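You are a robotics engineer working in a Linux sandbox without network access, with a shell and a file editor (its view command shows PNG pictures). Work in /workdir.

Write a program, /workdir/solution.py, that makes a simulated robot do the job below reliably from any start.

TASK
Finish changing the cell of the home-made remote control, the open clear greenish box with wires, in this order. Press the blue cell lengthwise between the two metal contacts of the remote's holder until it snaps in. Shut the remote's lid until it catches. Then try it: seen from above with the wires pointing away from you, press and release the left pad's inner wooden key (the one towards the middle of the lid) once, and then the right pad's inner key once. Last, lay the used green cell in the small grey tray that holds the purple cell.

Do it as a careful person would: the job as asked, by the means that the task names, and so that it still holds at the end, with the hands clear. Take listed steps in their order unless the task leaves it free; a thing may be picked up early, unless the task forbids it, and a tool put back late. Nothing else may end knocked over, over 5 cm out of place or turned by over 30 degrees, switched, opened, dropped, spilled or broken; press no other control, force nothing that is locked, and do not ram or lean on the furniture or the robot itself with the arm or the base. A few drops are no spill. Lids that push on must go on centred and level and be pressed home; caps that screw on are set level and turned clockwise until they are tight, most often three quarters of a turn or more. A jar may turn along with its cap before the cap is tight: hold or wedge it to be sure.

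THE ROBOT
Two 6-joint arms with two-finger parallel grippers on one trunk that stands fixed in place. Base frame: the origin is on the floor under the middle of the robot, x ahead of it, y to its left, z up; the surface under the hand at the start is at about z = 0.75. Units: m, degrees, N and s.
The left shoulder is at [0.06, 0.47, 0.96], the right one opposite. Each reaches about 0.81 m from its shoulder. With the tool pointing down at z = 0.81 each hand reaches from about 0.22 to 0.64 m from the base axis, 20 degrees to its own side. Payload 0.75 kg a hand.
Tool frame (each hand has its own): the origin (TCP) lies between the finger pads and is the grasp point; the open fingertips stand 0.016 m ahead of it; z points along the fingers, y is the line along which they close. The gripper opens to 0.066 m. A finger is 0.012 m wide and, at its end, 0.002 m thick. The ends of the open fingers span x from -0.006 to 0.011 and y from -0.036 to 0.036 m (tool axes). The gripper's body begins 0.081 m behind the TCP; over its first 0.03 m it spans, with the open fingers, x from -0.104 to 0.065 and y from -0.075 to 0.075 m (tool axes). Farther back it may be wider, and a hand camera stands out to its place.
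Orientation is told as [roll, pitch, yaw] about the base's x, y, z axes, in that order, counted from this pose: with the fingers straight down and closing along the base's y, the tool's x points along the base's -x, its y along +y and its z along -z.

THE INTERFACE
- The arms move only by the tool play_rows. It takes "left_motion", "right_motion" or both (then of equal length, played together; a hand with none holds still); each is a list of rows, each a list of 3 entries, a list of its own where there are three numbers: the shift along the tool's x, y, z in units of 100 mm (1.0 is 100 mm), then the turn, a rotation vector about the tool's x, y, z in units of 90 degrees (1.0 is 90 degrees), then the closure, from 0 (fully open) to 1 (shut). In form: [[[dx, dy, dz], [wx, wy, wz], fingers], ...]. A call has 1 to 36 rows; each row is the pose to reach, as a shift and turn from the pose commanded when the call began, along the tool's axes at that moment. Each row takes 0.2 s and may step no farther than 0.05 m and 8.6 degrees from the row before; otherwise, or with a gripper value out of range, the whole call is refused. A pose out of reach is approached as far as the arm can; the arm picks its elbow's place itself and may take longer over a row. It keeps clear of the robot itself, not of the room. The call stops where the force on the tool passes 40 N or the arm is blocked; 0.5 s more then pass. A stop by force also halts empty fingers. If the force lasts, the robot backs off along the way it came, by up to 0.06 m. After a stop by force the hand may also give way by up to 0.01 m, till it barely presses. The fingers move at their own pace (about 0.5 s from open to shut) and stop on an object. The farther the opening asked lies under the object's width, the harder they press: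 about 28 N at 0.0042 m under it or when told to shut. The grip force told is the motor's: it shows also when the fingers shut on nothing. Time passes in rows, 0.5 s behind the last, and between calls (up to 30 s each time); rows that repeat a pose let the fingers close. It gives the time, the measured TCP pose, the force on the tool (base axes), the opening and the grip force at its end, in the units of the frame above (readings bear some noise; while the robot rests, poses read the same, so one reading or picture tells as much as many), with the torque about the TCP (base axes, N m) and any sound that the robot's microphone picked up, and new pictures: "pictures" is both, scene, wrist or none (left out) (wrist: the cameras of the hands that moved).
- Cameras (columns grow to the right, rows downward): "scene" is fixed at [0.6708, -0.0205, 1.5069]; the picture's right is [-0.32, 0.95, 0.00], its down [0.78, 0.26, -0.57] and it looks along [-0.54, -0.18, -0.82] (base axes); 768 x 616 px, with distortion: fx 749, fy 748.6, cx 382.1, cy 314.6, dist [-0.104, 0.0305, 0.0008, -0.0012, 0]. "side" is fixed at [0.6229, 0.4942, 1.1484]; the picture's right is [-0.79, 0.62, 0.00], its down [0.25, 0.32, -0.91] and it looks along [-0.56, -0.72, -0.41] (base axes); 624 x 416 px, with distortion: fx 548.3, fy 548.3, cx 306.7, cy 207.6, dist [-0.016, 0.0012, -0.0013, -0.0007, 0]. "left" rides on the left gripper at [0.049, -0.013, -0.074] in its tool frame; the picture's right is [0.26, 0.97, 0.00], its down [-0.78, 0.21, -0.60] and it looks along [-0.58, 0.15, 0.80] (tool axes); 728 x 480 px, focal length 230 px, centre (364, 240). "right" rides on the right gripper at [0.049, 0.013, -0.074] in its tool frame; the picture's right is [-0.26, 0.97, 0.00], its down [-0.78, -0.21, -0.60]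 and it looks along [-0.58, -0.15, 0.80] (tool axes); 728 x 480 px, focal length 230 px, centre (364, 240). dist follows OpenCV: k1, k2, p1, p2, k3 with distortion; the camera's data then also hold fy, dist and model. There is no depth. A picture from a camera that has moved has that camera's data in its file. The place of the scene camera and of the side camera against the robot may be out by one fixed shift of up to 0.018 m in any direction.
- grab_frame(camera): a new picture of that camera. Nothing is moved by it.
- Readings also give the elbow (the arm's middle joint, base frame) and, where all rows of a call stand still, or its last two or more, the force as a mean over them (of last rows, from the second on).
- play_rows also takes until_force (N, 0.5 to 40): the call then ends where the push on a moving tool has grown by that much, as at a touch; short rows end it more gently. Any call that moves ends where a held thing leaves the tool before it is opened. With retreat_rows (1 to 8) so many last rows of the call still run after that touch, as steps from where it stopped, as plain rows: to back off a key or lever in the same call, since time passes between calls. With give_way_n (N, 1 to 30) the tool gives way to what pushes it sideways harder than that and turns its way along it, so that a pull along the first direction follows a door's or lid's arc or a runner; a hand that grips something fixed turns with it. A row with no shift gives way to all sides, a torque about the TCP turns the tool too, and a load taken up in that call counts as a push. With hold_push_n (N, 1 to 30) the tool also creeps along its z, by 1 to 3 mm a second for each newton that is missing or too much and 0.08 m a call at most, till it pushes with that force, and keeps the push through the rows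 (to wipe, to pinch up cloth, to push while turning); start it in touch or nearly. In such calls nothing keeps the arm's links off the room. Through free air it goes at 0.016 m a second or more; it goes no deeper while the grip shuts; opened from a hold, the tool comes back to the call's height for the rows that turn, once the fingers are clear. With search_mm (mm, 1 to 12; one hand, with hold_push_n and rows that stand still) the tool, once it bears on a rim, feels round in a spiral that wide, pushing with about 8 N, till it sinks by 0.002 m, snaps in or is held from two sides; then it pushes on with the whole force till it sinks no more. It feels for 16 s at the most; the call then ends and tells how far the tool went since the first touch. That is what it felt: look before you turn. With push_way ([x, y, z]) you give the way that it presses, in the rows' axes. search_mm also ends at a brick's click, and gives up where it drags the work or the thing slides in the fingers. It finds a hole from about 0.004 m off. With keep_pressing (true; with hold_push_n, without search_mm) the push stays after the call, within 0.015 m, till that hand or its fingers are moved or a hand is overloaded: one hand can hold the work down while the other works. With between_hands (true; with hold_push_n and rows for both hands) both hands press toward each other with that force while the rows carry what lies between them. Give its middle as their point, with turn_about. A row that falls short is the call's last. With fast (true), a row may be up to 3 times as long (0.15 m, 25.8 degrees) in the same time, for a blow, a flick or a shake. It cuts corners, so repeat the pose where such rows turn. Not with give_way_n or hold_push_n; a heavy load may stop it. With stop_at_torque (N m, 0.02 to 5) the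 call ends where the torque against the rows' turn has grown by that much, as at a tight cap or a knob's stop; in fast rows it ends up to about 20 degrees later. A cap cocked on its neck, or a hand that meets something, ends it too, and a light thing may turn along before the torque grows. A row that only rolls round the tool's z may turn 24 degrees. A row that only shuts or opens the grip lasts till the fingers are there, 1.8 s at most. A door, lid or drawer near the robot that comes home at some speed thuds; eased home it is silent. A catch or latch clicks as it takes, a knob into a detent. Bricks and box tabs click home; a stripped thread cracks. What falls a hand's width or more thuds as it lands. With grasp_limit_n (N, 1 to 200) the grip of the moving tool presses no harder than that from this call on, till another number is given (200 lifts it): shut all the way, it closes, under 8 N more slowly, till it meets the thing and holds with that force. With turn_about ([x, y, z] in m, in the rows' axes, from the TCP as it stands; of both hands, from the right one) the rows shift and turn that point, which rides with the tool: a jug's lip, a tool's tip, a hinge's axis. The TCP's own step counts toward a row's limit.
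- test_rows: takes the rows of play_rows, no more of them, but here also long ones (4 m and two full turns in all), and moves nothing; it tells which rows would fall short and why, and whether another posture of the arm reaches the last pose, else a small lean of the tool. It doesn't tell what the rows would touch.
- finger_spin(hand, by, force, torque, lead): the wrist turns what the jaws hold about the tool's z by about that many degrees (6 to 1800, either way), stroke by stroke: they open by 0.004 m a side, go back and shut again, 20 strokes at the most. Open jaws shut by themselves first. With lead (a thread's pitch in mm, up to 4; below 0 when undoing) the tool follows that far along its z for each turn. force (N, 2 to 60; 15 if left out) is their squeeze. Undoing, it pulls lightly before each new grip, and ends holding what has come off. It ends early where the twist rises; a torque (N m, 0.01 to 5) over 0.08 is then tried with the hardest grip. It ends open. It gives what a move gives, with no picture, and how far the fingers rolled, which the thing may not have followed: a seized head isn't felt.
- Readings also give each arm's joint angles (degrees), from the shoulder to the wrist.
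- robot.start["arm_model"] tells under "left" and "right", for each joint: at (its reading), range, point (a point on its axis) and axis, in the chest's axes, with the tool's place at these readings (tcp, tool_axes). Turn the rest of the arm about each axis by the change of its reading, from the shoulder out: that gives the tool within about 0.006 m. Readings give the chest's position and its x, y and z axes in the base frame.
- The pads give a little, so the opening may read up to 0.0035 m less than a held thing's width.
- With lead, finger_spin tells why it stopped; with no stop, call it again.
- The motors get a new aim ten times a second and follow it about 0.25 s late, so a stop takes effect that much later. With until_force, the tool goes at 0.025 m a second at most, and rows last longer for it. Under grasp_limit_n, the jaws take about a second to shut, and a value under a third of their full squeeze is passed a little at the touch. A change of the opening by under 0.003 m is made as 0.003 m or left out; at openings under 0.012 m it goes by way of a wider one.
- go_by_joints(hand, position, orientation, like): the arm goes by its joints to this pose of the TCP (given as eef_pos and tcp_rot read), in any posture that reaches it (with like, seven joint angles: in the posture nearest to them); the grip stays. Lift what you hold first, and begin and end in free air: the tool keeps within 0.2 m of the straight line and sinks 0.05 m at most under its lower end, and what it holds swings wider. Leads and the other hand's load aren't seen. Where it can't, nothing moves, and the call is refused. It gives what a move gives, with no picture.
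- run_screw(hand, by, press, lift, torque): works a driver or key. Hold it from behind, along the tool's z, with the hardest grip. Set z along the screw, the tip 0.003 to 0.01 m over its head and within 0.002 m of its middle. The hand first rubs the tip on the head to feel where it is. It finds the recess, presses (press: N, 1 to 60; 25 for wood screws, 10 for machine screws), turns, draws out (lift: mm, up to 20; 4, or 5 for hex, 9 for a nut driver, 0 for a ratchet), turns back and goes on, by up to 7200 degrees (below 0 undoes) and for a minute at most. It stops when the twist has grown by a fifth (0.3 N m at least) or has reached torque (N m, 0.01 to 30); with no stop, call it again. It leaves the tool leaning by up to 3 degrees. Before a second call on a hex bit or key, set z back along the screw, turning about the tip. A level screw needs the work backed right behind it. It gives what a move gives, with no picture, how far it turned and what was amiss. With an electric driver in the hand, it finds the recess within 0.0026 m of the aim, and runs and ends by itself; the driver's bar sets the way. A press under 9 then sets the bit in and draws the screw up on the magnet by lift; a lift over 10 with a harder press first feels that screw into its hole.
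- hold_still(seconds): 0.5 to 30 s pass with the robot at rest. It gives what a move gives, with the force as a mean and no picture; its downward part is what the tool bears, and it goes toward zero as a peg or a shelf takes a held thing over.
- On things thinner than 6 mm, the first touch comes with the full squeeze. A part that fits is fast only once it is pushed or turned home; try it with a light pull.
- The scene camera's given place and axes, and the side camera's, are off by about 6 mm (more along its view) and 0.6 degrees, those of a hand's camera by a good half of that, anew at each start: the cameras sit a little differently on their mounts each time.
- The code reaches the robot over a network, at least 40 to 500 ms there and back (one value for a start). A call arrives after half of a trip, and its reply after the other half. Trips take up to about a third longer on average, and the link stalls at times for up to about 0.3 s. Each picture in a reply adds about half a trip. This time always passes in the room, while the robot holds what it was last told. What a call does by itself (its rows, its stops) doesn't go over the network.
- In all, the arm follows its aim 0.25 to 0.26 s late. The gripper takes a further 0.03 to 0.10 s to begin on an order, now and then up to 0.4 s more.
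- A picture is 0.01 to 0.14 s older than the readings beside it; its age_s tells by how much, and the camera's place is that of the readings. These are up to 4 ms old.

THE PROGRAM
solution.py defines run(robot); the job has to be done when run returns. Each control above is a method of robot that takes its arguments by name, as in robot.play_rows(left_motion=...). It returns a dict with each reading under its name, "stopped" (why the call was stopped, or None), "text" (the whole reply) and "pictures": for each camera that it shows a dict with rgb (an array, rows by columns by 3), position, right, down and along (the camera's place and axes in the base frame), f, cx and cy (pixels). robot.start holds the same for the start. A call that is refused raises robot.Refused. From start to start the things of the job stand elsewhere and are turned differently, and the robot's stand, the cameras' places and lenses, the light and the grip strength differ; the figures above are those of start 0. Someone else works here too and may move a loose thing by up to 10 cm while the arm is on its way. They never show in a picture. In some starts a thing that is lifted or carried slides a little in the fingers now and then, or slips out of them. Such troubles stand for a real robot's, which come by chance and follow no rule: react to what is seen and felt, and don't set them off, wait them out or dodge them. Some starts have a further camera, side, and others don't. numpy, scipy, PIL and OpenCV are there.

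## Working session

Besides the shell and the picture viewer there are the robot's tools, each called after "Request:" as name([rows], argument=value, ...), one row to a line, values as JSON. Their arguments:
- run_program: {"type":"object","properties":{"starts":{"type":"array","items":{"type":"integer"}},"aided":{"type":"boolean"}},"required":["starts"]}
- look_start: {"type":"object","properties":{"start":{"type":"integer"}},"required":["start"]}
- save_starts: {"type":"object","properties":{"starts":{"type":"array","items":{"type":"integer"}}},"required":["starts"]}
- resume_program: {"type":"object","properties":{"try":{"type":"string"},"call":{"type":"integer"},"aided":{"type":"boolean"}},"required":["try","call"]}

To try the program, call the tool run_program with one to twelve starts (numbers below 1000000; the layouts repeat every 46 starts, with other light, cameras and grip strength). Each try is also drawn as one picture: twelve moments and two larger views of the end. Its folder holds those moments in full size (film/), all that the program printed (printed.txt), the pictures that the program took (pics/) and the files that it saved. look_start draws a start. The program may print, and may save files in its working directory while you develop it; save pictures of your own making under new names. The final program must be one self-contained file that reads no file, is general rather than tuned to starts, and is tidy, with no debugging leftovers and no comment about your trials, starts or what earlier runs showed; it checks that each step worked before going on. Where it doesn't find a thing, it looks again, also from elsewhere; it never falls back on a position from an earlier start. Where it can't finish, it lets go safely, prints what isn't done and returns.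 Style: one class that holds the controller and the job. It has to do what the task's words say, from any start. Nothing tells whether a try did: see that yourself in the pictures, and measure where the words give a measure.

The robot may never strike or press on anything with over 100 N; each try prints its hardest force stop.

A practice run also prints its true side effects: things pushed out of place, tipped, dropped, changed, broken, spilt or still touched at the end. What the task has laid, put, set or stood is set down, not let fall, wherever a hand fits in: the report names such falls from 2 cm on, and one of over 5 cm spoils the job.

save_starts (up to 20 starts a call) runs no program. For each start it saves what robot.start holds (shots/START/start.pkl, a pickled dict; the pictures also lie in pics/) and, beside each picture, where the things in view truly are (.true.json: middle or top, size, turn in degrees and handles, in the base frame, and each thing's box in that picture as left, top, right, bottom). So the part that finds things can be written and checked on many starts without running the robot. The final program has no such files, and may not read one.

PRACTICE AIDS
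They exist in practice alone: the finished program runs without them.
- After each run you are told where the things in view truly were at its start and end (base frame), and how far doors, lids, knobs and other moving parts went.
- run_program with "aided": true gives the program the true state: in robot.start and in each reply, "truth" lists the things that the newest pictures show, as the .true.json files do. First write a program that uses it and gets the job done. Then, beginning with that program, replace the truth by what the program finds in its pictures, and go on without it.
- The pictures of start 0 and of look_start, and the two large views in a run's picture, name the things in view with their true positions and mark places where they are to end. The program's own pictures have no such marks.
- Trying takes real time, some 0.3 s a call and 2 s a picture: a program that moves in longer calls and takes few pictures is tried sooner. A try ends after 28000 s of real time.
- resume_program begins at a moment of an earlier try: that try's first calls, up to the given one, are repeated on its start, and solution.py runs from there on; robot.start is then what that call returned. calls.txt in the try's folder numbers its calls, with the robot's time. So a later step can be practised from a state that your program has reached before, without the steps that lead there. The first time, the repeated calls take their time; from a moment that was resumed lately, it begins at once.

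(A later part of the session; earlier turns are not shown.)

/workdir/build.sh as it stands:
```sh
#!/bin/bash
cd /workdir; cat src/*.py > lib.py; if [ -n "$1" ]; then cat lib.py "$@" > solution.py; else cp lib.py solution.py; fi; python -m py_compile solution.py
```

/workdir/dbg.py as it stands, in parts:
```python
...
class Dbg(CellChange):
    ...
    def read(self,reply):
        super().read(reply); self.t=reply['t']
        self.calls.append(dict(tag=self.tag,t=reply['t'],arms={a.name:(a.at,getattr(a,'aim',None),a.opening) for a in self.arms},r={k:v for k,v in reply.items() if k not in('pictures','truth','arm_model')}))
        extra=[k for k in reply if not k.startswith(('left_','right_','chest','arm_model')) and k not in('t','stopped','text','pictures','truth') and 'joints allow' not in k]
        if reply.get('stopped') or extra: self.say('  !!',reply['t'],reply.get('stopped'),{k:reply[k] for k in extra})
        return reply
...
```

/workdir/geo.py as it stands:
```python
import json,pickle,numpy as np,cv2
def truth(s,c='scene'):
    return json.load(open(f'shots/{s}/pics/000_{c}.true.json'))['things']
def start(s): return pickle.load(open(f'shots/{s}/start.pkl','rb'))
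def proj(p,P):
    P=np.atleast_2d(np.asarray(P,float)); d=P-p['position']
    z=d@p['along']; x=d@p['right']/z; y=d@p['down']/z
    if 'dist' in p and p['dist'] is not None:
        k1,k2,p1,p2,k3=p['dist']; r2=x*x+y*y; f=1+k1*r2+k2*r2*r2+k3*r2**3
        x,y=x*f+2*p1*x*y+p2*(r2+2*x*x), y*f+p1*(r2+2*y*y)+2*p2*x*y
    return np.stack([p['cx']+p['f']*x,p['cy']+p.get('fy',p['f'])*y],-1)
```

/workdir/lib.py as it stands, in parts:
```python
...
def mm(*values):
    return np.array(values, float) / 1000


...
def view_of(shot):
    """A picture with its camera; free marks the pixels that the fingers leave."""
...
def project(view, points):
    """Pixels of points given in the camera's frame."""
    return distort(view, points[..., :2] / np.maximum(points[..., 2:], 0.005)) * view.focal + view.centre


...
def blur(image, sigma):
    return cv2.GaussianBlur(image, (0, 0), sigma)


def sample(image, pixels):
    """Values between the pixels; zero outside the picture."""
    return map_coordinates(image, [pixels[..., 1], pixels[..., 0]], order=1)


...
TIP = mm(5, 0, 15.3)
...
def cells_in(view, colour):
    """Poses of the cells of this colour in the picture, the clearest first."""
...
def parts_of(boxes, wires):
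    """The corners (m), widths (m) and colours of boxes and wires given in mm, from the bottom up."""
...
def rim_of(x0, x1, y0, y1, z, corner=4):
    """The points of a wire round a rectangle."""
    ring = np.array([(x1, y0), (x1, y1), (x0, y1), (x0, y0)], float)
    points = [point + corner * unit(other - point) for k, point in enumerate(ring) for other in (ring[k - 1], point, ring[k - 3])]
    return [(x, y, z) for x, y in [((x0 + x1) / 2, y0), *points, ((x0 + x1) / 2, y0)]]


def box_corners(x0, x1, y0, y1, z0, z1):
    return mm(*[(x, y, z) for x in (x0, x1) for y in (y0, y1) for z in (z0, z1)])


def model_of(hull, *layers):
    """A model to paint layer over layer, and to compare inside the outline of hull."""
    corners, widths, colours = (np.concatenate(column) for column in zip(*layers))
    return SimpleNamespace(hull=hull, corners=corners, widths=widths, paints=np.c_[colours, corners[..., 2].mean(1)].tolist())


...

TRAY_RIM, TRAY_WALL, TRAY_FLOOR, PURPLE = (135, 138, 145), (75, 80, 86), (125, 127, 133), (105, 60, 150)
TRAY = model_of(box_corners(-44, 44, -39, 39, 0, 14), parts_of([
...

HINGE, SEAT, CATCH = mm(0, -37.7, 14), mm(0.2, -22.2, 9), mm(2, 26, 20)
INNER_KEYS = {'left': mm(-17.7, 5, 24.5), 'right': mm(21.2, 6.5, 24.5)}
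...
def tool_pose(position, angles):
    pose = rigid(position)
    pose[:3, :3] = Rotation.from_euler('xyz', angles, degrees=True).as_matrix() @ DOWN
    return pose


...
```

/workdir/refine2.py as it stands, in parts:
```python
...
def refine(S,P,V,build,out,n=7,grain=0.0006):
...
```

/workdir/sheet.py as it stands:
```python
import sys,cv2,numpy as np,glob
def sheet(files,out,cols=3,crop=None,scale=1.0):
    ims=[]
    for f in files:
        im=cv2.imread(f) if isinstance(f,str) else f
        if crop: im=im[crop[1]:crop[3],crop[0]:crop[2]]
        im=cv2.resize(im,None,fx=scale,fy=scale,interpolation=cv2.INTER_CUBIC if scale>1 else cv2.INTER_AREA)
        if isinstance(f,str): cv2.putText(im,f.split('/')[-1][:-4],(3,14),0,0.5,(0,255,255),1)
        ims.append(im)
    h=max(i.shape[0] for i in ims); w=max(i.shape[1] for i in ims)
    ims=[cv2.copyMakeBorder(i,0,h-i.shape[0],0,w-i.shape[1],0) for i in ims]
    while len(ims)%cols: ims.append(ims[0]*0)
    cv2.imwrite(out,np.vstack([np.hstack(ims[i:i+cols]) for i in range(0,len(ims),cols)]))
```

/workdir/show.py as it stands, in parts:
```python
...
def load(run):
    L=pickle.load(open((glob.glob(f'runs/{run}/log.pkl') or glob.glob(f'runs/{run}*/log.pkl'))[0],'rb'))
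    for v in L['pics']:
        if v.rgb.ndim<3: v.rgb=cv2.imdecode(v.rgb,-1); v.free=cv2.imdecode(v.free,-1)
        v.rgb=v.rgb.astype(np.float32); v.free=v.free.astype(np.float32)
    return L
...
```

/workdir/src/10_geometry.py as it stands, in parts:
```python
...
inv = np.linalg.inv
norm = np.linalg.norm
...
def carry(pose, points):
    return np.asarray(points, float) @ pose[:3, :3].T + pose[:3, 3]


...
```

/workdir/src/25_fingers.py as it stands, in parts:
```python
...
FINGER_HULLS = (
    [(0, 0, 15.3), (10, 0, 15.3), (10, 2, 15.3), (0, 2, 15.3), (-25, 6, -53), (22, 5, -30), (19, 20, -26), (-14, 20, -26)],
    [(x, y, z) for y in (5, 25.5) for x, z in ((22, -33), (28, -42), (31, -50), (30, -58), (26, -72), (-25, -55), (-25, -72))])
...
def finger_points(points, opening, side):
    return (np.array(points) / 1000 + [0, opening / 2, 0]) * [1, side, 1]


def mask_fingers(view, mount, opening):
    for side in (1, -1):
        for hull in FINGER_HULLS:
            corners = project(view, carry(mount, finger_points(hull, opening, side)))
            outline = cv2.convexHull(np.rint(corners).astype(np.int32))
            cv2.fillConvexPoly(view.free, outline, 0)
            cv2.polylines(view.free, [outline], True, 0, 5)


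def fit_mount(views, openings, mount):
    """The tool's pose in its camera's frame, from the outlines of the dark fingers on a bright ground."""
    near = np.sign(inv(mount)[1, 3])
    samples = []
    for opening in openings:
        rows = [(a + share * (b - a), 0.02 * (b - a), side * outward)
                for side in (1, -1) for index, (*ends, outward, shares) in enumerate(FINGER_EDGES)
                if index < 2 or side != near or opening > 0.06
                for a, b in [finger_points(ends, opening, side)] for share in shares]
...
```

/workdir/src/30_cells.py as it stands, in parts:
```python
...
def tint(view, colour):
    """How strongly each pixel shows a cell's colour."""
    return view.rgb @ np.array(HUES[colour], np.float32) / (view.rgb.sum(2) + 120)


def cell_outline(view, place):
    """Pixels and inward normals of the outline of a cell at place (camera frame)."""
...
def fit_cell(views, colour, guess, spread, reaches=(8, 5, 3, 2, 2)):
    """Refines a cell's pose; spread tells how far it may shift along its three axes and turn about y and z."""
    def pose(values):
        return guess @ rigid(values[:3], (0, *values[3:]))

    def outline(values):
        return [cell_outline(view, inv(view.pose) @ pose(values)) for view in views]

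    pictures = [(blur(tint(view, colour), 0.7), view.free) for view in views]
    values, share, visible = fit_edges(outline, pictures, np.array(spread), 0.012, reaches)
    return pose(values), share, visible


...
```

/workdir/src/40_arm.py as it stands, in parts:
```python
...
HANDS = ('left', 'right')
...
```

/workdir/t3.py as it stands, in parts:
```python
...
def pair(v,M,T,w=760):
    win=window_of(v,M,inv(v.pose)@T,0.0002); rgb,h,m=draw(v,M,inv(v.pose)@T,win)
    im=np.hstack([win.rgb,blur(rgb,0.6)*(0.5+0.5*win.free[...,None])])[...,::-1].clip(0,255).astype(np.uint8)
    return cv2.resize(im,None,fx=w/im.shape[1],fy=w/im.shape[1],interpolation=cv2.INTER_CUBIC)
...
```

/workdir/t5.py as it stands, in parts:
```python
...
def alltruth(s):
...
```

View /workdir/v/a.png

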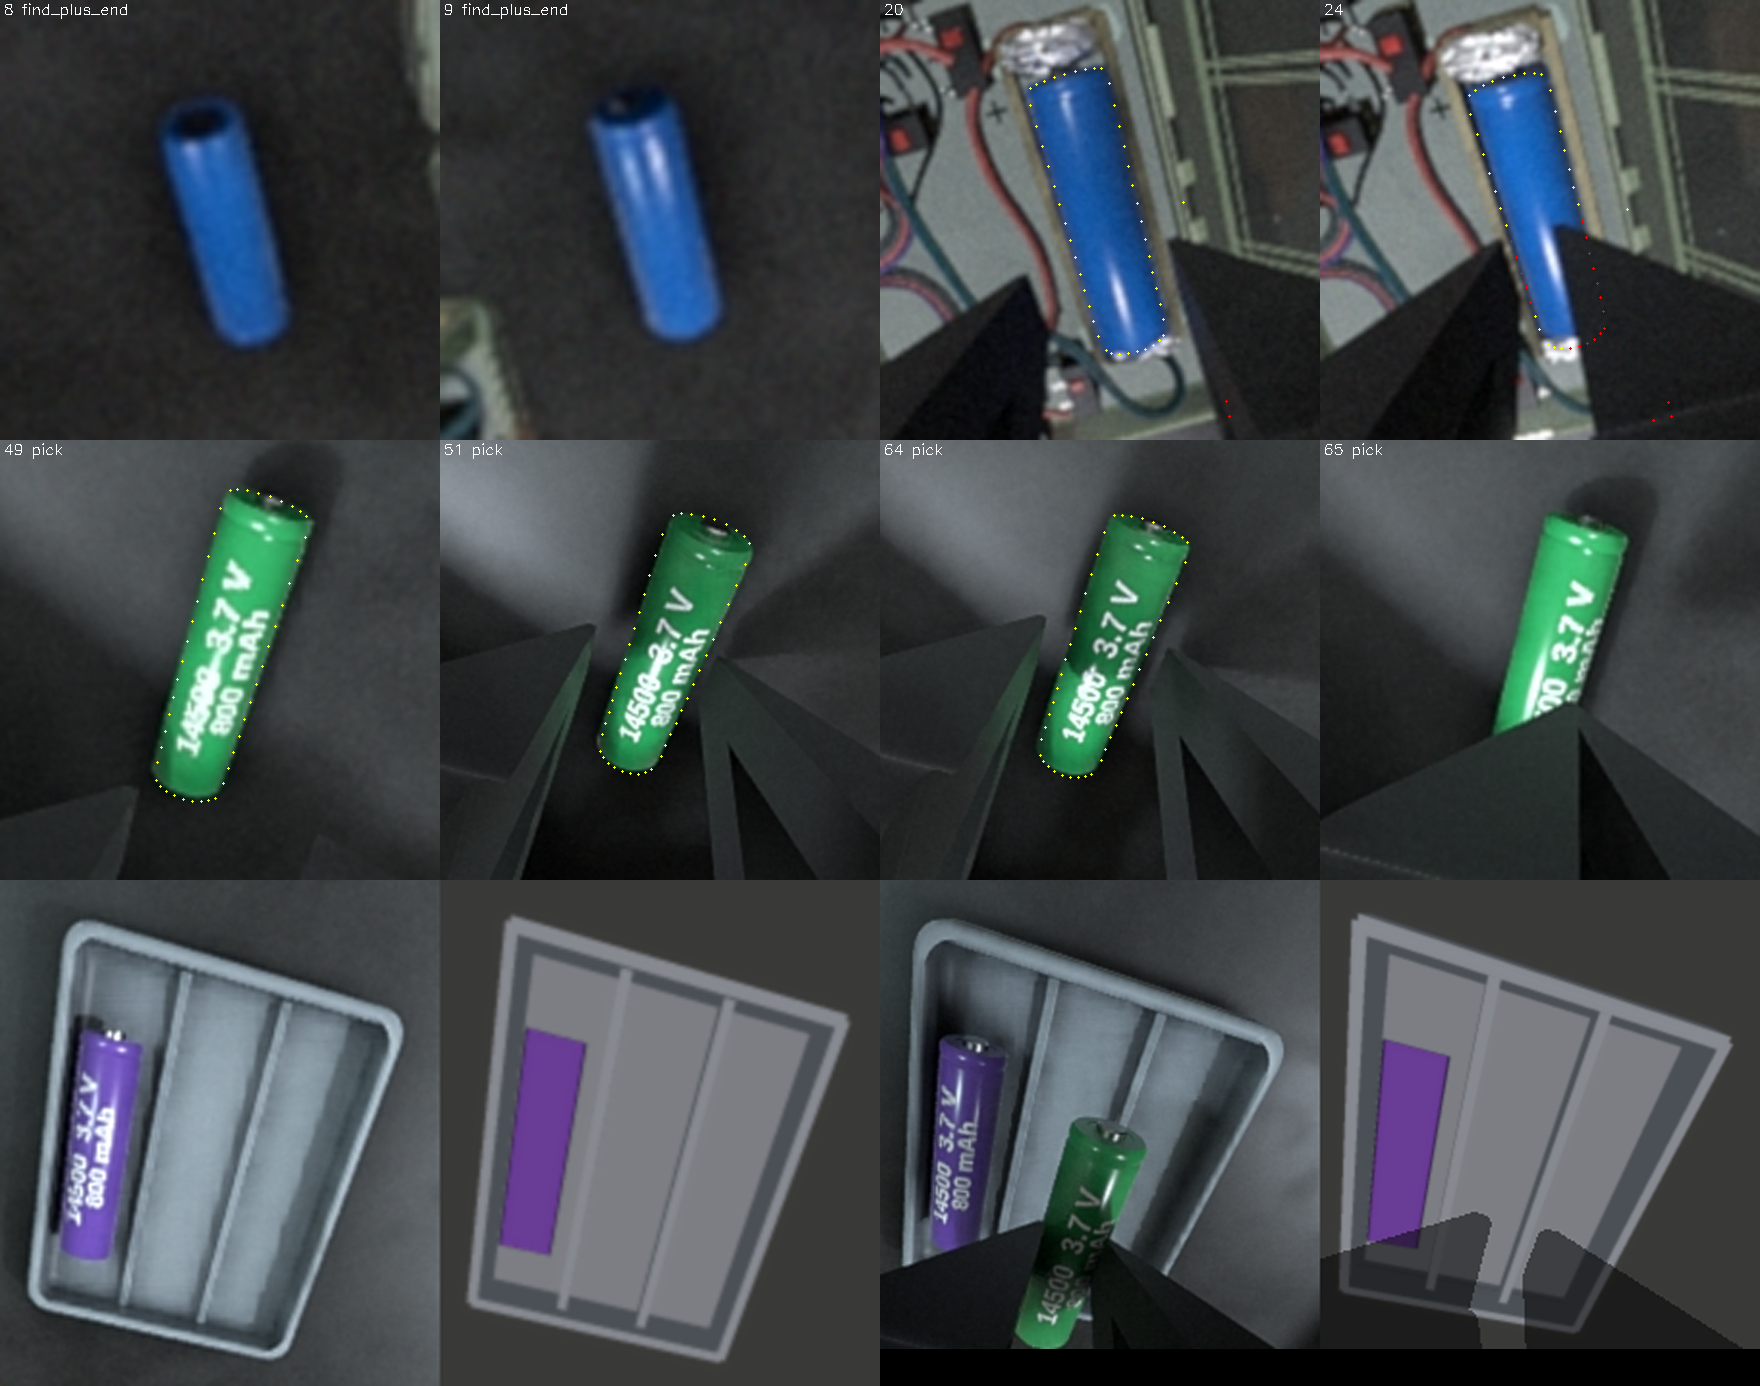

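```bash
cd /workdir; python - <<'E'
from show import *
L=load('008'); P=L['pics']
for c in L['calls']:
    if c['tag']=='pick' and (180<c['t']<191 or 255<c['t']<262 or 468<c['t']<474 or 276<c['t']<282 or 393<c['t']<399):
        at,aim,o=c['arms']['left']; print(c['t'],carry(at,TIP)*1e3,o,c['r']['left_grip_force'],c['r']['left_force'])
for n in (49,50,51,61,62,63,64,65,70,71,91,92,93,103,104,105,106,107,108):
    v=P[n]; t=v.truth['green']; print(n,t['centre'],t['yaw'],t['tilt'],v.found.get('green',np.eye(4))[:3,3]*1e3)
E
```

```text
180.9 [244.3  46.6 859.1] 0.0229 0.1 [-7.5, 14.9, 0.3]
183.1 [246.3  46.1 811.9] 0.0229 0.0 [0.8, 0.0, 5.8]
184.8 [247.   47.1 784.3] 0.0229 0.1 [1.9, -3.2, 4.6]
186.6 [247.6  48.7 759.3] 0.0229 0.1 [0.9, -1.2, 5.2]
188.5 [248.4  48.  758.6] 0.0126 33.5 [0.7, -3.4, 4.6]
190.1 [252.1  50.4 785.4] 0.0126 32.0 [-1.3, 1.3, -9.8]
255.4 [245.3  48.  782.6] 0.0231 0.0 [1.7, -4.6, 5.1]
256.9 [246.4  51.7 758.1] 0.0231 0.0 [-1.3, 0.6, 4.9]
258.5 [248.7  50.5 759.3] 0.0231 0.0 [1.9, -3.8, -6.7]
260.1 [250.2  47.1 766.4] 0.0 24.9 [0.7, -0.4, -3.6]
261.3 [250.1  45.6 784.8] 0.0 25.0 [-0.9, 3.4, -8.9]
277.4 [246.8  48.7 759.1] 0.0228 0.1 [2.7, -3.4, 5.4]
279.0 [246.6  49.2 758.7] 0.0126 32.2 [2.6, -3.6, 5.7]
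280.6 [249.8  49.4 786.7] 0.0126 32.4 [-1.0, 1.7, -10.1]
393.6 [230.5 -25.2 757.2] 0.0225 0.0 [1.5, -6.2, 4.5]
394.9 [232.6 -26.4 760. ] 0.0225 0.1 [-3.7, 10.3, -4.6]
396.5 [232.8 -27.  760.4] 0.012 33.1 [-4.1, 9.6, -0.8]
397.9 [235.4 -27.3 778.7] 0.012 33.0 [-1.6, 2.8, -8.8]
468.5 [231.1 -23.3 755.3] 0.0226 0.0 [9.1, -22.8, -5.9]
469.7 [230.8 -27.5 755.1] 0.0226 0.0 [9.1, -24.2, -4.2]
470.9 [233.5 -27.9 761. ] 0.0226 0.1 [-3.2, 8.0, -5.9]
472.4 [234.3 -30.8 767.5] 0.0 25.2 [4.6, -13.9, -2.6]
473.6 [236.9 -30.8 782.7] 0.0 25.8 [-2.0, 3.2, -6.8]
49 [0.248, 0.044, 0.757] 22.0 0 [247.4  48.1 764.4]
50 [0.248, 0.044, 0.757] 22.0 0 [248.   48.6 762.9]
51 [0.248, 0.044, 0.757] 22.0 0 [249.3  49.1 763.6]
61 [0.247, 0.046, 0.757] 24.0 11 [245.6  49.5 763. ]
62 [0.247, 0.046, 0.757] 24.0 11 [246.6  49.8 762.7]
63 [0.247, 0.046, 0.757] 24.0 11 [248.1  50.4 764.3]
64 [0.247, 0.046, 0.757] 24.0 11 [247.4  50.3 763.9]
65 [0.248, 0.045, 0.757] 27.0 34 [0. 0. 0.]
70 [0.248, 0.045, 0.757] 27.0 34 [247.8  48.9 762.5]
71 [0.248, 0.045, 0.757] 27.0 34 [248.3  49.2 761.3]
91 [0.232, -0.03, 0.757] 25.0 69 [231.4 -26.6 761.9]
92 [0.232, -0.03, 0.757] 25.0 69 [233.  -26.2 762.9]
93 [0.232, -0.03, 0.757] 25.0 69 [233.2 -26.1 763.9]
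103 [0.232, -0.031, 0.757] 26.0 74 [231.4 -27.6 762. ]
104 [0.232, -0.031, 0.757] 26.0 74 [233.1 -27.4 763.5]
105 [0.231, -0.031, 0.757] 26.0 79 [232.3 -27.  761.4]
106 [0.231, -0.031, 0.757] 26.0 79 [233.1 -26.7 763.3]
107 [0.231, -0.031, 0.757] 26.0 79 [232.6 -27.  763.7]
108 [0.232, -0.033, 0.757] 26.0 63 [0. 0. 0.]
```

```bash
cd /workdir
python - <<'E'
p='src/30_cells.py'; s=open(p).read()
s=s.replace('''    pictures = [(blur(tint(view, colour), 0.7), view.free) for view in views]
''','''    def without_print(view):
        size = 1 + 2 * round(0.002 * view.focal[0] / norm(guess[:3, 3] - view.pose[:3, 3]))
        return cv2.morphologyEx(blur(tint(view, colour), 0.7), cv2.MORPH_CLOSE, np.ones((size, size)))

    pictures = [(without_print(view), view.free) for view in views]
''')
open(p,'w').write(s)
p='src/25_fingers.py'; s=open(p).read()
a=s.index("def mask_fingers"); b=s.index("def fit_mount")
s=s[:a]+'''def mask_out(view, pixels):
    outline = cv2.convexHull(np.rint(pixels).astype(np.int32))
    cv2.fillConvexPoly(view.free, outline, 0)
    cv2.polylines(view.free, [outline], True, 0, 5)


def mask_fingers(view, mount, opening):
    for side in (1, -1):
        for hull in FINGER_HULLS:
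            mask_out(view, project(view, carry(mount, finger_points(hull, opening, side))))


'''+s[b:]
open(p,'w').write(s)
E
./build.sh; cat > rtray.py <<'E'
from refine2 import *
from show import load
S=dict(rim=[150,160,168],wall=[75,82,88],floor=[130,140,148],purple=[100,60,150],white=[190,180,215],div=[145,155,162],
 outer=[41.5,36.5,0.],inner=[36.,30.,3.],r=[4.,40.5,35.5,13.,6.],d=[2.,11.5,38.,7.],p=[12.5,-23,23,24,10.5],w=[1.5,-17,15,23,27,16.])
def build(S):
    o,i,r,d,p,w=(S[k] for k in('outer','inner','r','d','p','w'))
    return model_of(box_corners(-46,46,-41,41,0,14),parts_of([(-o[0],o[0],-o[1],o[1],0,o[2]+1,S['wall'],None),(-i[0],i[0],-i[1],i[1],0,i[2],S['floor'],None)],
      [(d[0],S['div'],[(-d[2],y,d[3]),(d[2],y,d[3])]) for y in(-d[1],d[1])]+[(p[0],S['purple'],[(p[1],p[3],p[4]),(p[2],p[3],p[4])])]),
      parts_of([],[(r[0],S['rim'],rim_of(-r[1],r[1],-r[2],r[2],r[3],r[4]))]+[(min(w[0],1.89),S['white'],[(w[1],y,w[5]),(w[2],y,w[5])]) for y in w[3:5]]))
def views(runs):
    V=[]
    for r in runs:
        for v in load(r)['pics']:
            if v.cam in HANDS and ('tray' in v.found or v.tag=='put' and 'green' in str(v.held) and 'tray' in v.known):
                if hasattr(v,'inhand'): mask_out(v,cell_outline(v,inv(v.pose)@v.tool@v.inhand)[0])
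                v.obj=v.found.get('tray',v.known.get('tray')); V.append(v)
    return V
if __name__=='__main__':
    import sys
    V=views(sys.argv[1:]); V=V[::len(V)//30+1]
    if os.path.exists('tray.pkl'): S=pickle.load(open('tray.pkl','rb'))
    P=[((k,i),5.) for k in('rim','wall','floor','purple','white','div') for i in range(3)]+[((k,i),.3) for k in('outer','inner','r','d','p','w') for i in range(len(S[k])) if (k,i) not in(('r',1),('r',3))]
    S=refine(S,P,V,build,'tray.pkl',10,0.0007)
    print({k:[round(float(x),1) for x in v] for k,v in S.items()}); print([round(v.score,2) for v in V])
    from t3 import pair,sheet
    M=build(S); sheet([pair(v,M,v.obj,800) for v in (V[0],V[1],V[2],V[-1])],'v/a.png',2)
E
python rtray.py 008 | tail -4
```

```text
8 15 42 0.7844 0.7866 0.6 6
9 15 42 0.7869 0.7882 1 6
{'rim': [151.2, 160.3, 162.3], 'wall': [76.0, 81.2, 84.9], 'floor': [115.2, 126.7, 122.9], 'purple': [149.8, 101.8, 204.4], 'white': [199.2, 181.3, 220.0], 'div': [157.0, 171.1, 170.8], 'outer': [41.7, 37.8, 1.6], 'inner': [38.0, 26.8, 2.9], 'r': [2.5, 40.5, 35.6, 13.0, 9.3], 'd': [2.7, 11.3, 37.2, 7.7], 'p': [12.8, -22.8, 21.7, 24.5, 11.2], 'w': [2.3, -14.6, 15.4, 22.7, 28.0, 15.5]}
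[0.82, 0.76, 0.73, 0.75, 0.83, 0.84, 0.77, 0.73, 0.88, 0.83, 0.84, 0.73, 0.7, 0.77, 0.83]
```

View /workdir/v/a.png

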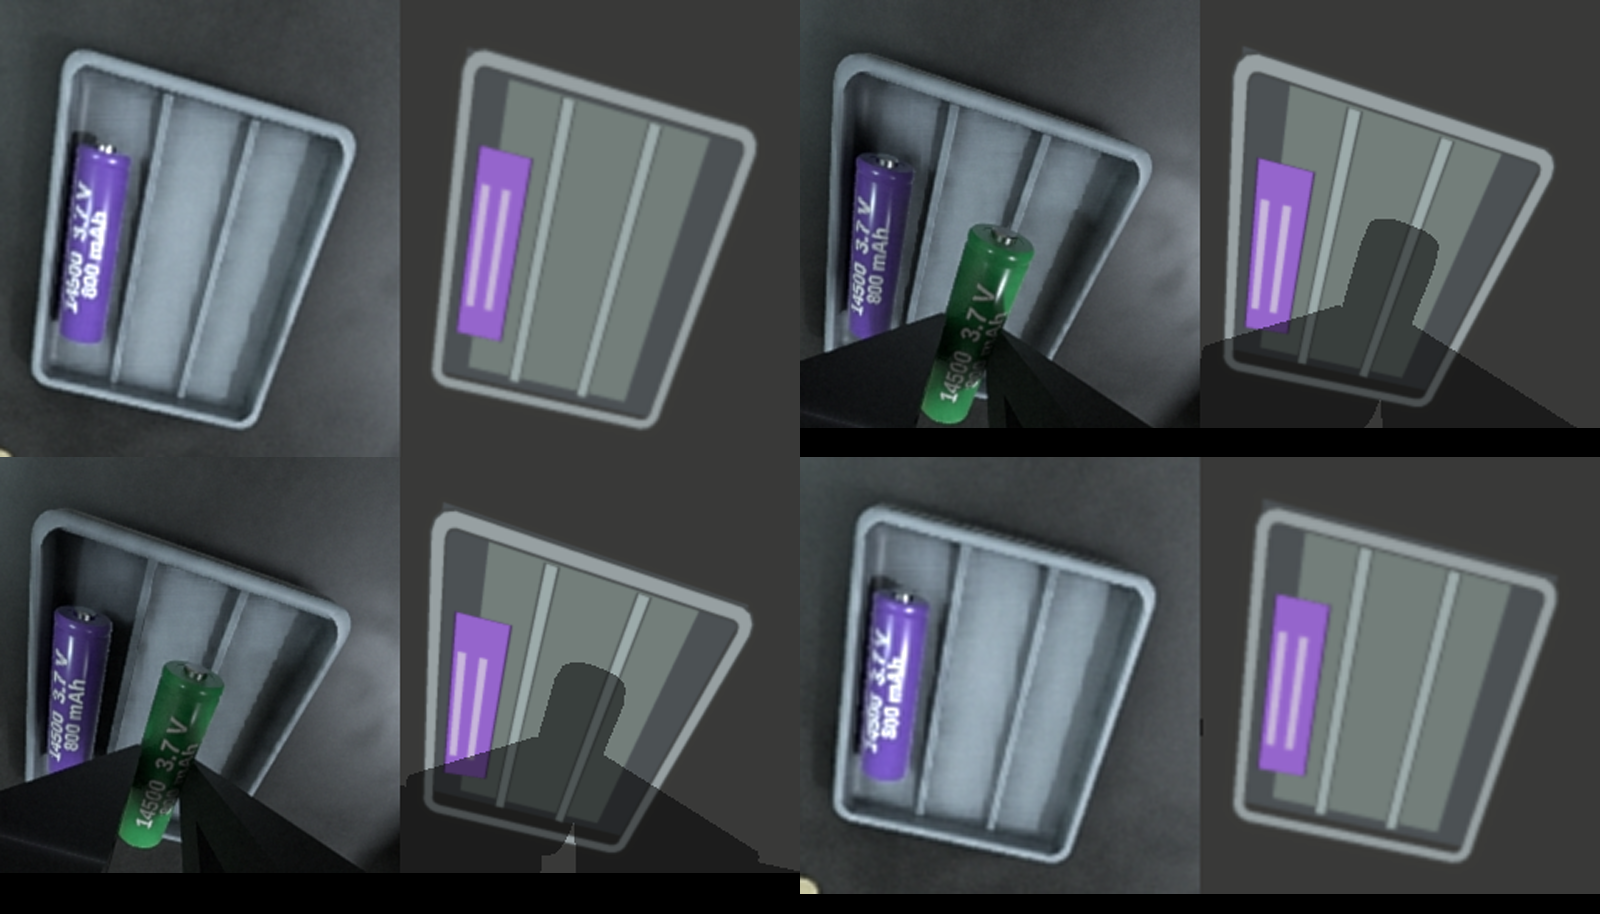

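```bash
cd /workdir; python - <<'E'
p='src/38_models.py'; s=open(p).read()
a=s.index("TRAY_RIM, TRAY_WALL, TRAY_FLOOR"); b=s.index("HINGE, SEAT")
s=s[:a]+'''TRAY_RIM, TRAY_WALL, TRAY_FLOOR = (153, 163, 166), (76, 81, 85), (116, 125, 126)
PURPLE, PRINT, PURPLE_AT = (140, 92, 195), (199, 181, 220), mm(0, 24.5, 11.2)
TRAY = model_of(
    box_corners(-46, 46, -41, 41, 0, 14),
    parts_of([(-41.7, 41.7, -37.8, 37.8, 0, 2.6, TRAY_WALL, None), (-38, 38, -26.8, 26.8, 0, 2.9, TRAY_FLOOR, None)],
             [*[(2.7, TRAY_RIM, [(-37.2, y, 7.7), (37.2, y, 7.7)]) for y in (-11.3, 11.3)],
              (12.8, PURPLE, [(-22.8, 24.5, 11.2), (21.7, 24.5, 11.2)])]),
    parts_of([], [(2.5, TRAY_RIM, rim_of(-40.5, 40.5, -35.6, 35.6, 13, 9.3)),
                  *[(1.9, PRINT, [(-14.6, y, 15.5), (15.4, y, 15.5)]) for y in (22.7, 28)]]))

'''+s[b:]
open(p,'w').write(s)
E
./build.sh; cat > t8.py <<'E'
from t5 import *
import lib
R=[]
for s in range(40):
    st=geo.start(s); T=alltruth(s)
    if 'blue' not in T:
        t=T.get('cell tray',T.get('purple'))
        if t is None: continue
        c=np.array(t['centre'])-[0.04 if 'cell tray' in T else 0.064,0.27,0]; T['blue']=dict(centre=c)
    for c in ('scene','side','left','right'):
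        view=view_of(st['pictures'][c])
        if c in HANDS: mask_fingers(view,inv(view.pose)@tool_pose(st[c+'_eef_pos'],st[c+'_tcp_rot']),.066)
        for n in ('blue','green'):
            if n not in T: continue
            ti=blur(tint(view,n),0.7)
            for P in cells_in(view,n):
                d=norm((P[:3,3]-T[n]['centre'])[:2])*1e3
                px,nr=cell_outline(view,inv(view.pose)@P); k=view.focal[0]/norm(P[:3,3]-view.pose[:3,3])
                ins=sample(ti,px+nr*(0.003*k+.5)); out=sample(ti,px-nr*(0.003*k+1.5)); ok=sample(view.free,px)>.99
                lv=np.median(ins[ok])
                R.append((d<40,s,c,n,d,lv,(ins[ok]>.4*lv).mean(),(out[ok]<.4*lv).mean(),(P[2,3]-.757)*1e3,P[2,0]*57))
for true in (True,False):
  for n in('blue','green'):
    A=np.array([r[5:] for r in R if r[0]==true and r[3]==n])
    if len(A): print(true,n,len(A)); print(np.round(np.percentile(A,[0,5,50,95,100],axis=0).T,2).tolist())
for r in R:
    if not r[0] and r[6]>.75 and r[7]>.75 or r[0] and min(r[6:8])<.8: print(*r[:4],np.round(r[4:],2).tolist())
E
python t8.py
```

```text
True blue 117
[[0.16, 0.2, 0.29, 0.33, 0.34], [0.63, 0.83, 1.0, 1.0, 1.0], [0.78, 0.97, 1.0, 1.0, 1.0], [-1.65, 0.69, 5.47, 18.94, 23.78], [-6.95, -3.87, 0.97, 5.65, 7.46]]
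True green 110
[[0.09, 0.12, 0.15, 0.17, 0.19], [0.69, 0.84, 0.93, 1.0, 1.0], [0.76, 0.94, 1.0, 1.0, 1.0], [-4.44, -0.04, 3.81, 16.94, 22.93], [-7.43, -5.83, -0.82, 2.55, 4.2]]
False blue 132
[[0.02, 0.07, 0.1, 0.17, 0.29], [0.76, 0.86, 0.96, 1.0, 1.0], [0.0, 0.35, 1.0, 1.0, 1.0], [-9.65, -4.06, 0.99, 8.67, 15.58], [-9.86, -6.62, -1.36, 2.02, 13.71]]
False green 6
[[0.06, 0.07, 0.1, 0.14, 0.15], [1.0, 1.0, 1.0, 1.0, 1.0], [0.61, 0.67, 0.9, 0.99, 1.0], [0.12, 0.28, 1.41, 3.08, 3.42], [-5.66, -5.02, -0.64, 5.09, 6.83]]
False 0 scene blue [281.14, 0.09, 0.91, 1.0, 2.13, -0.69]
False 0 side blue [253.38, 0.07, 0.91, 1.0, 0.25, -6.4]
False 0 left blue [262.08, 0.1, 0.96, 1.0, 3.94, 0.49]
False 1 scene blue [281.14, 0.11, 1.0, 0.76, 1.33, -2.12]
False 1 left blue [282.64, 0.1, 0.93, 0.98, -1.37, -0.44]
False 2 scene blue [297.05, 0.1, 0.98, 0.93, 0.86, -5.91]
False 2 side blue [252.78, 0.11, 0.96, 1.0, -0.34, -5.0]
False 2 left blue [291.44, 0.11, 0.87, 0.85, 7.56, -1.04]
True 3 scene blue [11.84, 0.29, 0.76, 1.0, 2.08, 4.72]
False 3 scene blue [262.94, 0.07, 0.96, 1.0, -3.61, -5.95]
False 3 left blue [287.6, 0.1, 0.91, 1.0, 7.16, 0.13]
False 3 right blue [285.72, 0.09, 0.8, 1.0, -1.89, -1.19]
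False 4 scene blue [297.71, 0.08, 0.87, 1.0, -0.07, -1.39]
False 4 side blue [284.64, 0.07, 0.89, 1.0, 4.45, -5.55]
False 4 right blue [285.28, 0.08, 0.93, 0.91, -2.31, -5.4]
False 5 scene blue [279.68, 0.12, 0.93, 1.0, 7.98, -1.32]
False 5 side green [42.44, 0.11, 1.0, 0.89, 1.95, -5.66]
False 5 left blue [287.29, 0.13, 0.93, 1.0, 4.32, -0.49]
True 5 left blue [31.11, 0.2, 0.63, 1.0, 2.32, -0.36]
False 6 scene blue [290.81, 0.08, 0.93, 1.0, 2.46, 2.15]
False 6 left blue [279.91, 0.09, 0.91, 1.0, -4.42, -1.24]
False 6 right blue [274.43, 0.12, 0.96, 1.0, -2.58, -2.97]
False 7 left blue [293.82, 0.1, 1.0, 1.0, -6.47, -3.68]
False 8 scene blue [288.99, 0.07, 0.89, 1.0, 0.83, -2.15]
False 8 side blue [557.2, 0.19, 0.98, 0.96, -2.03, -9.86]
False 8 left blue [284.71, 0.09, 0.96, 1.0, 5.77, 0.48]
False 10 scene blue [303.65, 0.09, 0.87, 1.0, -0.05, -1.74]
False 10 left blue [279.16, 0.1, 0.96, 1.0, 11.46, 1.69]
False 11 scene blue [267.6, 0.09, 0.8, 1.0, 13.68, 0.39]
False 11 side blue [45.99, 0.27, 1.0, 1.0, 1.45, -2.86]
False 11 side blue [533.78, 0.14, 1.0, 1.0, -0.35, 13.71]
False 11 side blue [255.29, 0.07, 1.0, 0.91, -1.92, -8.68]
False 11 left blue [296.28, 0.08, 0.91, 1.0, -0.26, -0.34]
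False 11 right blue [293.56, 0.1, 0.98, 0.8, -1.09, -2.47]
False 12 left blue [289.07, 0.1, 0.91, 1.0, 7.76, 0.08]
False 13 scene blue [231.94, 0.08, 0.93, 1.0, 3.63, -3.11]
False 13 side blue [258.97, 0.12, 1.0, 0.96, 0.25, -2.55]
False 13 left blue [279.05, 0.14, 1.0, 0.98, 8.38, -0.48]
False 14 scene blue [293.14, 0.11, 0.93, 0.91, 0.69, -3.35]
False 14 side green [40.72, 0.09, 1.0, 0.91, 3.42, 6.83]
False 14 left blue [296.87, 0.11, 0.93, 1.0, 7.03, -0.68]
False 15 scene blue [257.92, 0.08, 0.91, 1.0, 0.28, -1.59]
False 15 left blue [273.51, 0.09, 0.87, 1.0, 9.04, 0.72]
False 16 scene blue [175.62, 0.09, 0.93, 1.0, 2.64, -1.08]
False 16 left blue [273.63, 0.12, 0.98, 1.0, -0.63, 0.17]
False 17 side blue [307.56, 0.09, 1.0, 0.96, 1.86, -3.36]
False 17 left blue [293.28, 0.09, 0.93, 1.0, 7.56, -0.87]
False 18 scene blue [268.88, 0.09, 1.0, 1.0, 1.71, 1.62]
False 18 side blue [319.49, 0.1, 1.0, 0.87, 2.66, -1.02]
False 18 left blue [258.83, 0.11, 0.96, 1.0, 3.53, 0.3]
True 18 left blue [27.56, 0.29, 1.0, 0.78, 5.77, 1.0]
False 18 right blue [314.47, 0.08, 0.91, 0.83, 0.49, 0.13]
False 19 scene blue [296.63, 0.13, 1.0, 0.91, 0.13, -2.6]
False 19 side blue [246.91, 0.09, 0.98, 0.91, 1.46, -4.37]
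False 19 left blue [273.95, 0.1, 0.89, 1.0, 5.84, 0.05]
True 19 right green [30.72, 0.12, 1.0, 0.76, 0.4, -4.96]
False 20 scene blue [281.01, 0.09, 0.98, 1.0, 1.76, -1.56]
False 20 side blue [228.68, 0.12, 1.0, 0.96, -0.64, -4.2]
False 20 side blue [49.37, 0.29, 1.0, 0.91, 2.2, -2.13]
False 20 side green [44.44, 0.13, 1.0, 1.0, 0.12, -0.34]
False 20 left blue [280.18, 0.1, 0.96, 1.0, 5.74, -0.63]
False 20 right blue [292.04, 0.11, 0.83, 1.0, -0.38, -0.43]
False 21 scene blue [283.25, 0.11, 1.0, 0.96, 1.72, -0.08]
False 21 left blue [276.84, 0.11, 0.98, 1.0, 1.14, 0.53]
False 21 right blue [289.43, 0.1, 1.0, 1.0, -1.94, -2.46]
False 22 scene blue [214.33, 0.09, 0.93, 1.0, 6.4, -2.79]
False 22 scene blue [284.97, 0.14, 0.98, 0.93, 1.17, -0.14]
False 22 side blue [45.22, 0.26, 1.0, 1.0, 2.68, -6.04]
False 22 left blue [264.05, 0.12, 0.98, 1.0, 7.95, -0.87]
False 22 right blue [296.81, 0.09, 0.91, 0.91, -1.53, -3.7]
False 23 scene blue [239.97, 0.06, 0.87, 1.0, 6.66, -3.13]
False 24 scene blue [172.07, 0.1, 0.96, 1.0, 3.66, -6.52]
False 24 left blue [291.59, 0.12, 0.87, 1.0, 10.44, -0.86]
False 25 scene blue [283.68, 0.11, 0.91, 1.0, 2.42, 0.28]
False 25 left blue [56.25, 0.27, 1.0, 1.0, -0.46, -8.24]
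False 25 left blue [255.9, 0.09, 0.98, 1.0, -1.2, 0.04]
False 26 scene blue [289.38, 0.1, 0.89, 1.0, 0.31, -3.96]
False 26 left blue [277.37, 0.09, 0.87, 1.0, 15.58, 0.9]
False 26 right blue [245.71, 0.08, 0.89, 1.0, -1.12, -3.21]
True 27 scene green [32.97, 0.14, 0.78, 1.0, 3.04, -5.73]
False 27 side blue [266.63, 0.11, 1.0, 0.98, -0.08, -2.82]
False 27 left blue [284.37, 0.1, 0.91, 1.0, -3.63, -0.63]
False 27 right blue [303.53, 0.11, 1.0, 0.85, -3.76, -5.13]
False 28 scene blue [203.11, 0.08, 1.0, 0.89, 7.42, -0.12]
False 28 side blue [267.33, 0.12, 1.0, 0.96, -0.11, -0.74]
False 28 left blue [270.94, 0.1, 0.93, 0.91, 1.25, 0.84]
False 29 scene blue [259.38, 0.08, 0.96, 1.0, -0.75, -7.62]
False 29 side green [43.27, 0.09, 1.0, 0.87, 2.07, -3.11]
False 29 right blue [313.85, 0.08, 0.87, 1.0, 2.36, 2.18]
False 30 scene blue [161.68, 0.08, 0.96, 0.96, 0.01, 1.74]
False 30 left blue [274.26, 0.08, 0.93, 1.0, 6.53, 0.75]
True 30 left green [21.52, 0.15, 0.69, 1.0, 3.35, 0.67]
False 31 scene blue [273.61, 0.11, 0.89, 0.96, 10.33, 1.91]
False 31 side blue [237.76, 0.11, 1.0, 0.8, 0.04, -6.1]
False 31 left blue [284.76, 0.12, 0.91, 1.0, 6.4, -0.47]
False 31 right blue [273.76, 0.1, 1.0, 0.93, -4.75, -5.21]
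False 32 side blue [43.87, 0.22, 0.98, 1.0, 1.21, 5.2]
False 32 side blue [242.9, 0.1, 1.0, 0.96, 1.07, -3.45]
False 33 scene blue [205.44, 0.08, 0.87, 1.0, 1.52, -0.79]
False 33 left blue [277.21, 0.11, 0.91, 1.0, 0.82, 0.08]
False 34 left blue [280.94, 0.1, 0.96, 1.0, 3.09, 0.45]
False 34 right blue [258.51, 0.08, 0.91, 1.0, -2.92, -5.15]
False 35 scene blue [283.88, 0.11, 1.0, 0.98, 0.39, -2.62]
False 35 left blue [269.76, 0.09, 0.93, 1.0, 1.37, 0.55]
False 35 right blue [283.22, 0.1, 0.96, 0.89, -2.01, -3.44]
False 36 scene blue [279.45, 0.1, 0.91, 1.0, -0.81, -2.78]
False 36 side blue [581.76, 0.16, 1.0, 0.93, 0.17, -4.04]
False 36 left blue [274.02, 0.11, 0.93, 1.0, 12.44, 1.91]
False 37 scene blue [296.48, 0.11, 1.0, 1.0, -0.24, -2.83]
False 37 side blue [46.22, 0.15, 0.85, 0.98, -0.89, -2.55]
False 37 side blue [245.47, 0.11, 1.0, 1.0, -0.73, -1.95]
False 37 left blue [276.67, 0.13, 1.0, 1.0, 6.04, 0.33]
False 37 right blue [284.28, 0.1, 0.93, 0.89, -2.28, -6.74]
False 39 side blue [54.09, 0.27, 1.0, 1.0, 0.19, -5.57]
False 39 side green [43.49, 0.15, 1.0, 0.98, 0.86, -0.12]
True 39 right green [6.91, 0.16, 0.76, 1.0, 9.34, 0.7]
```

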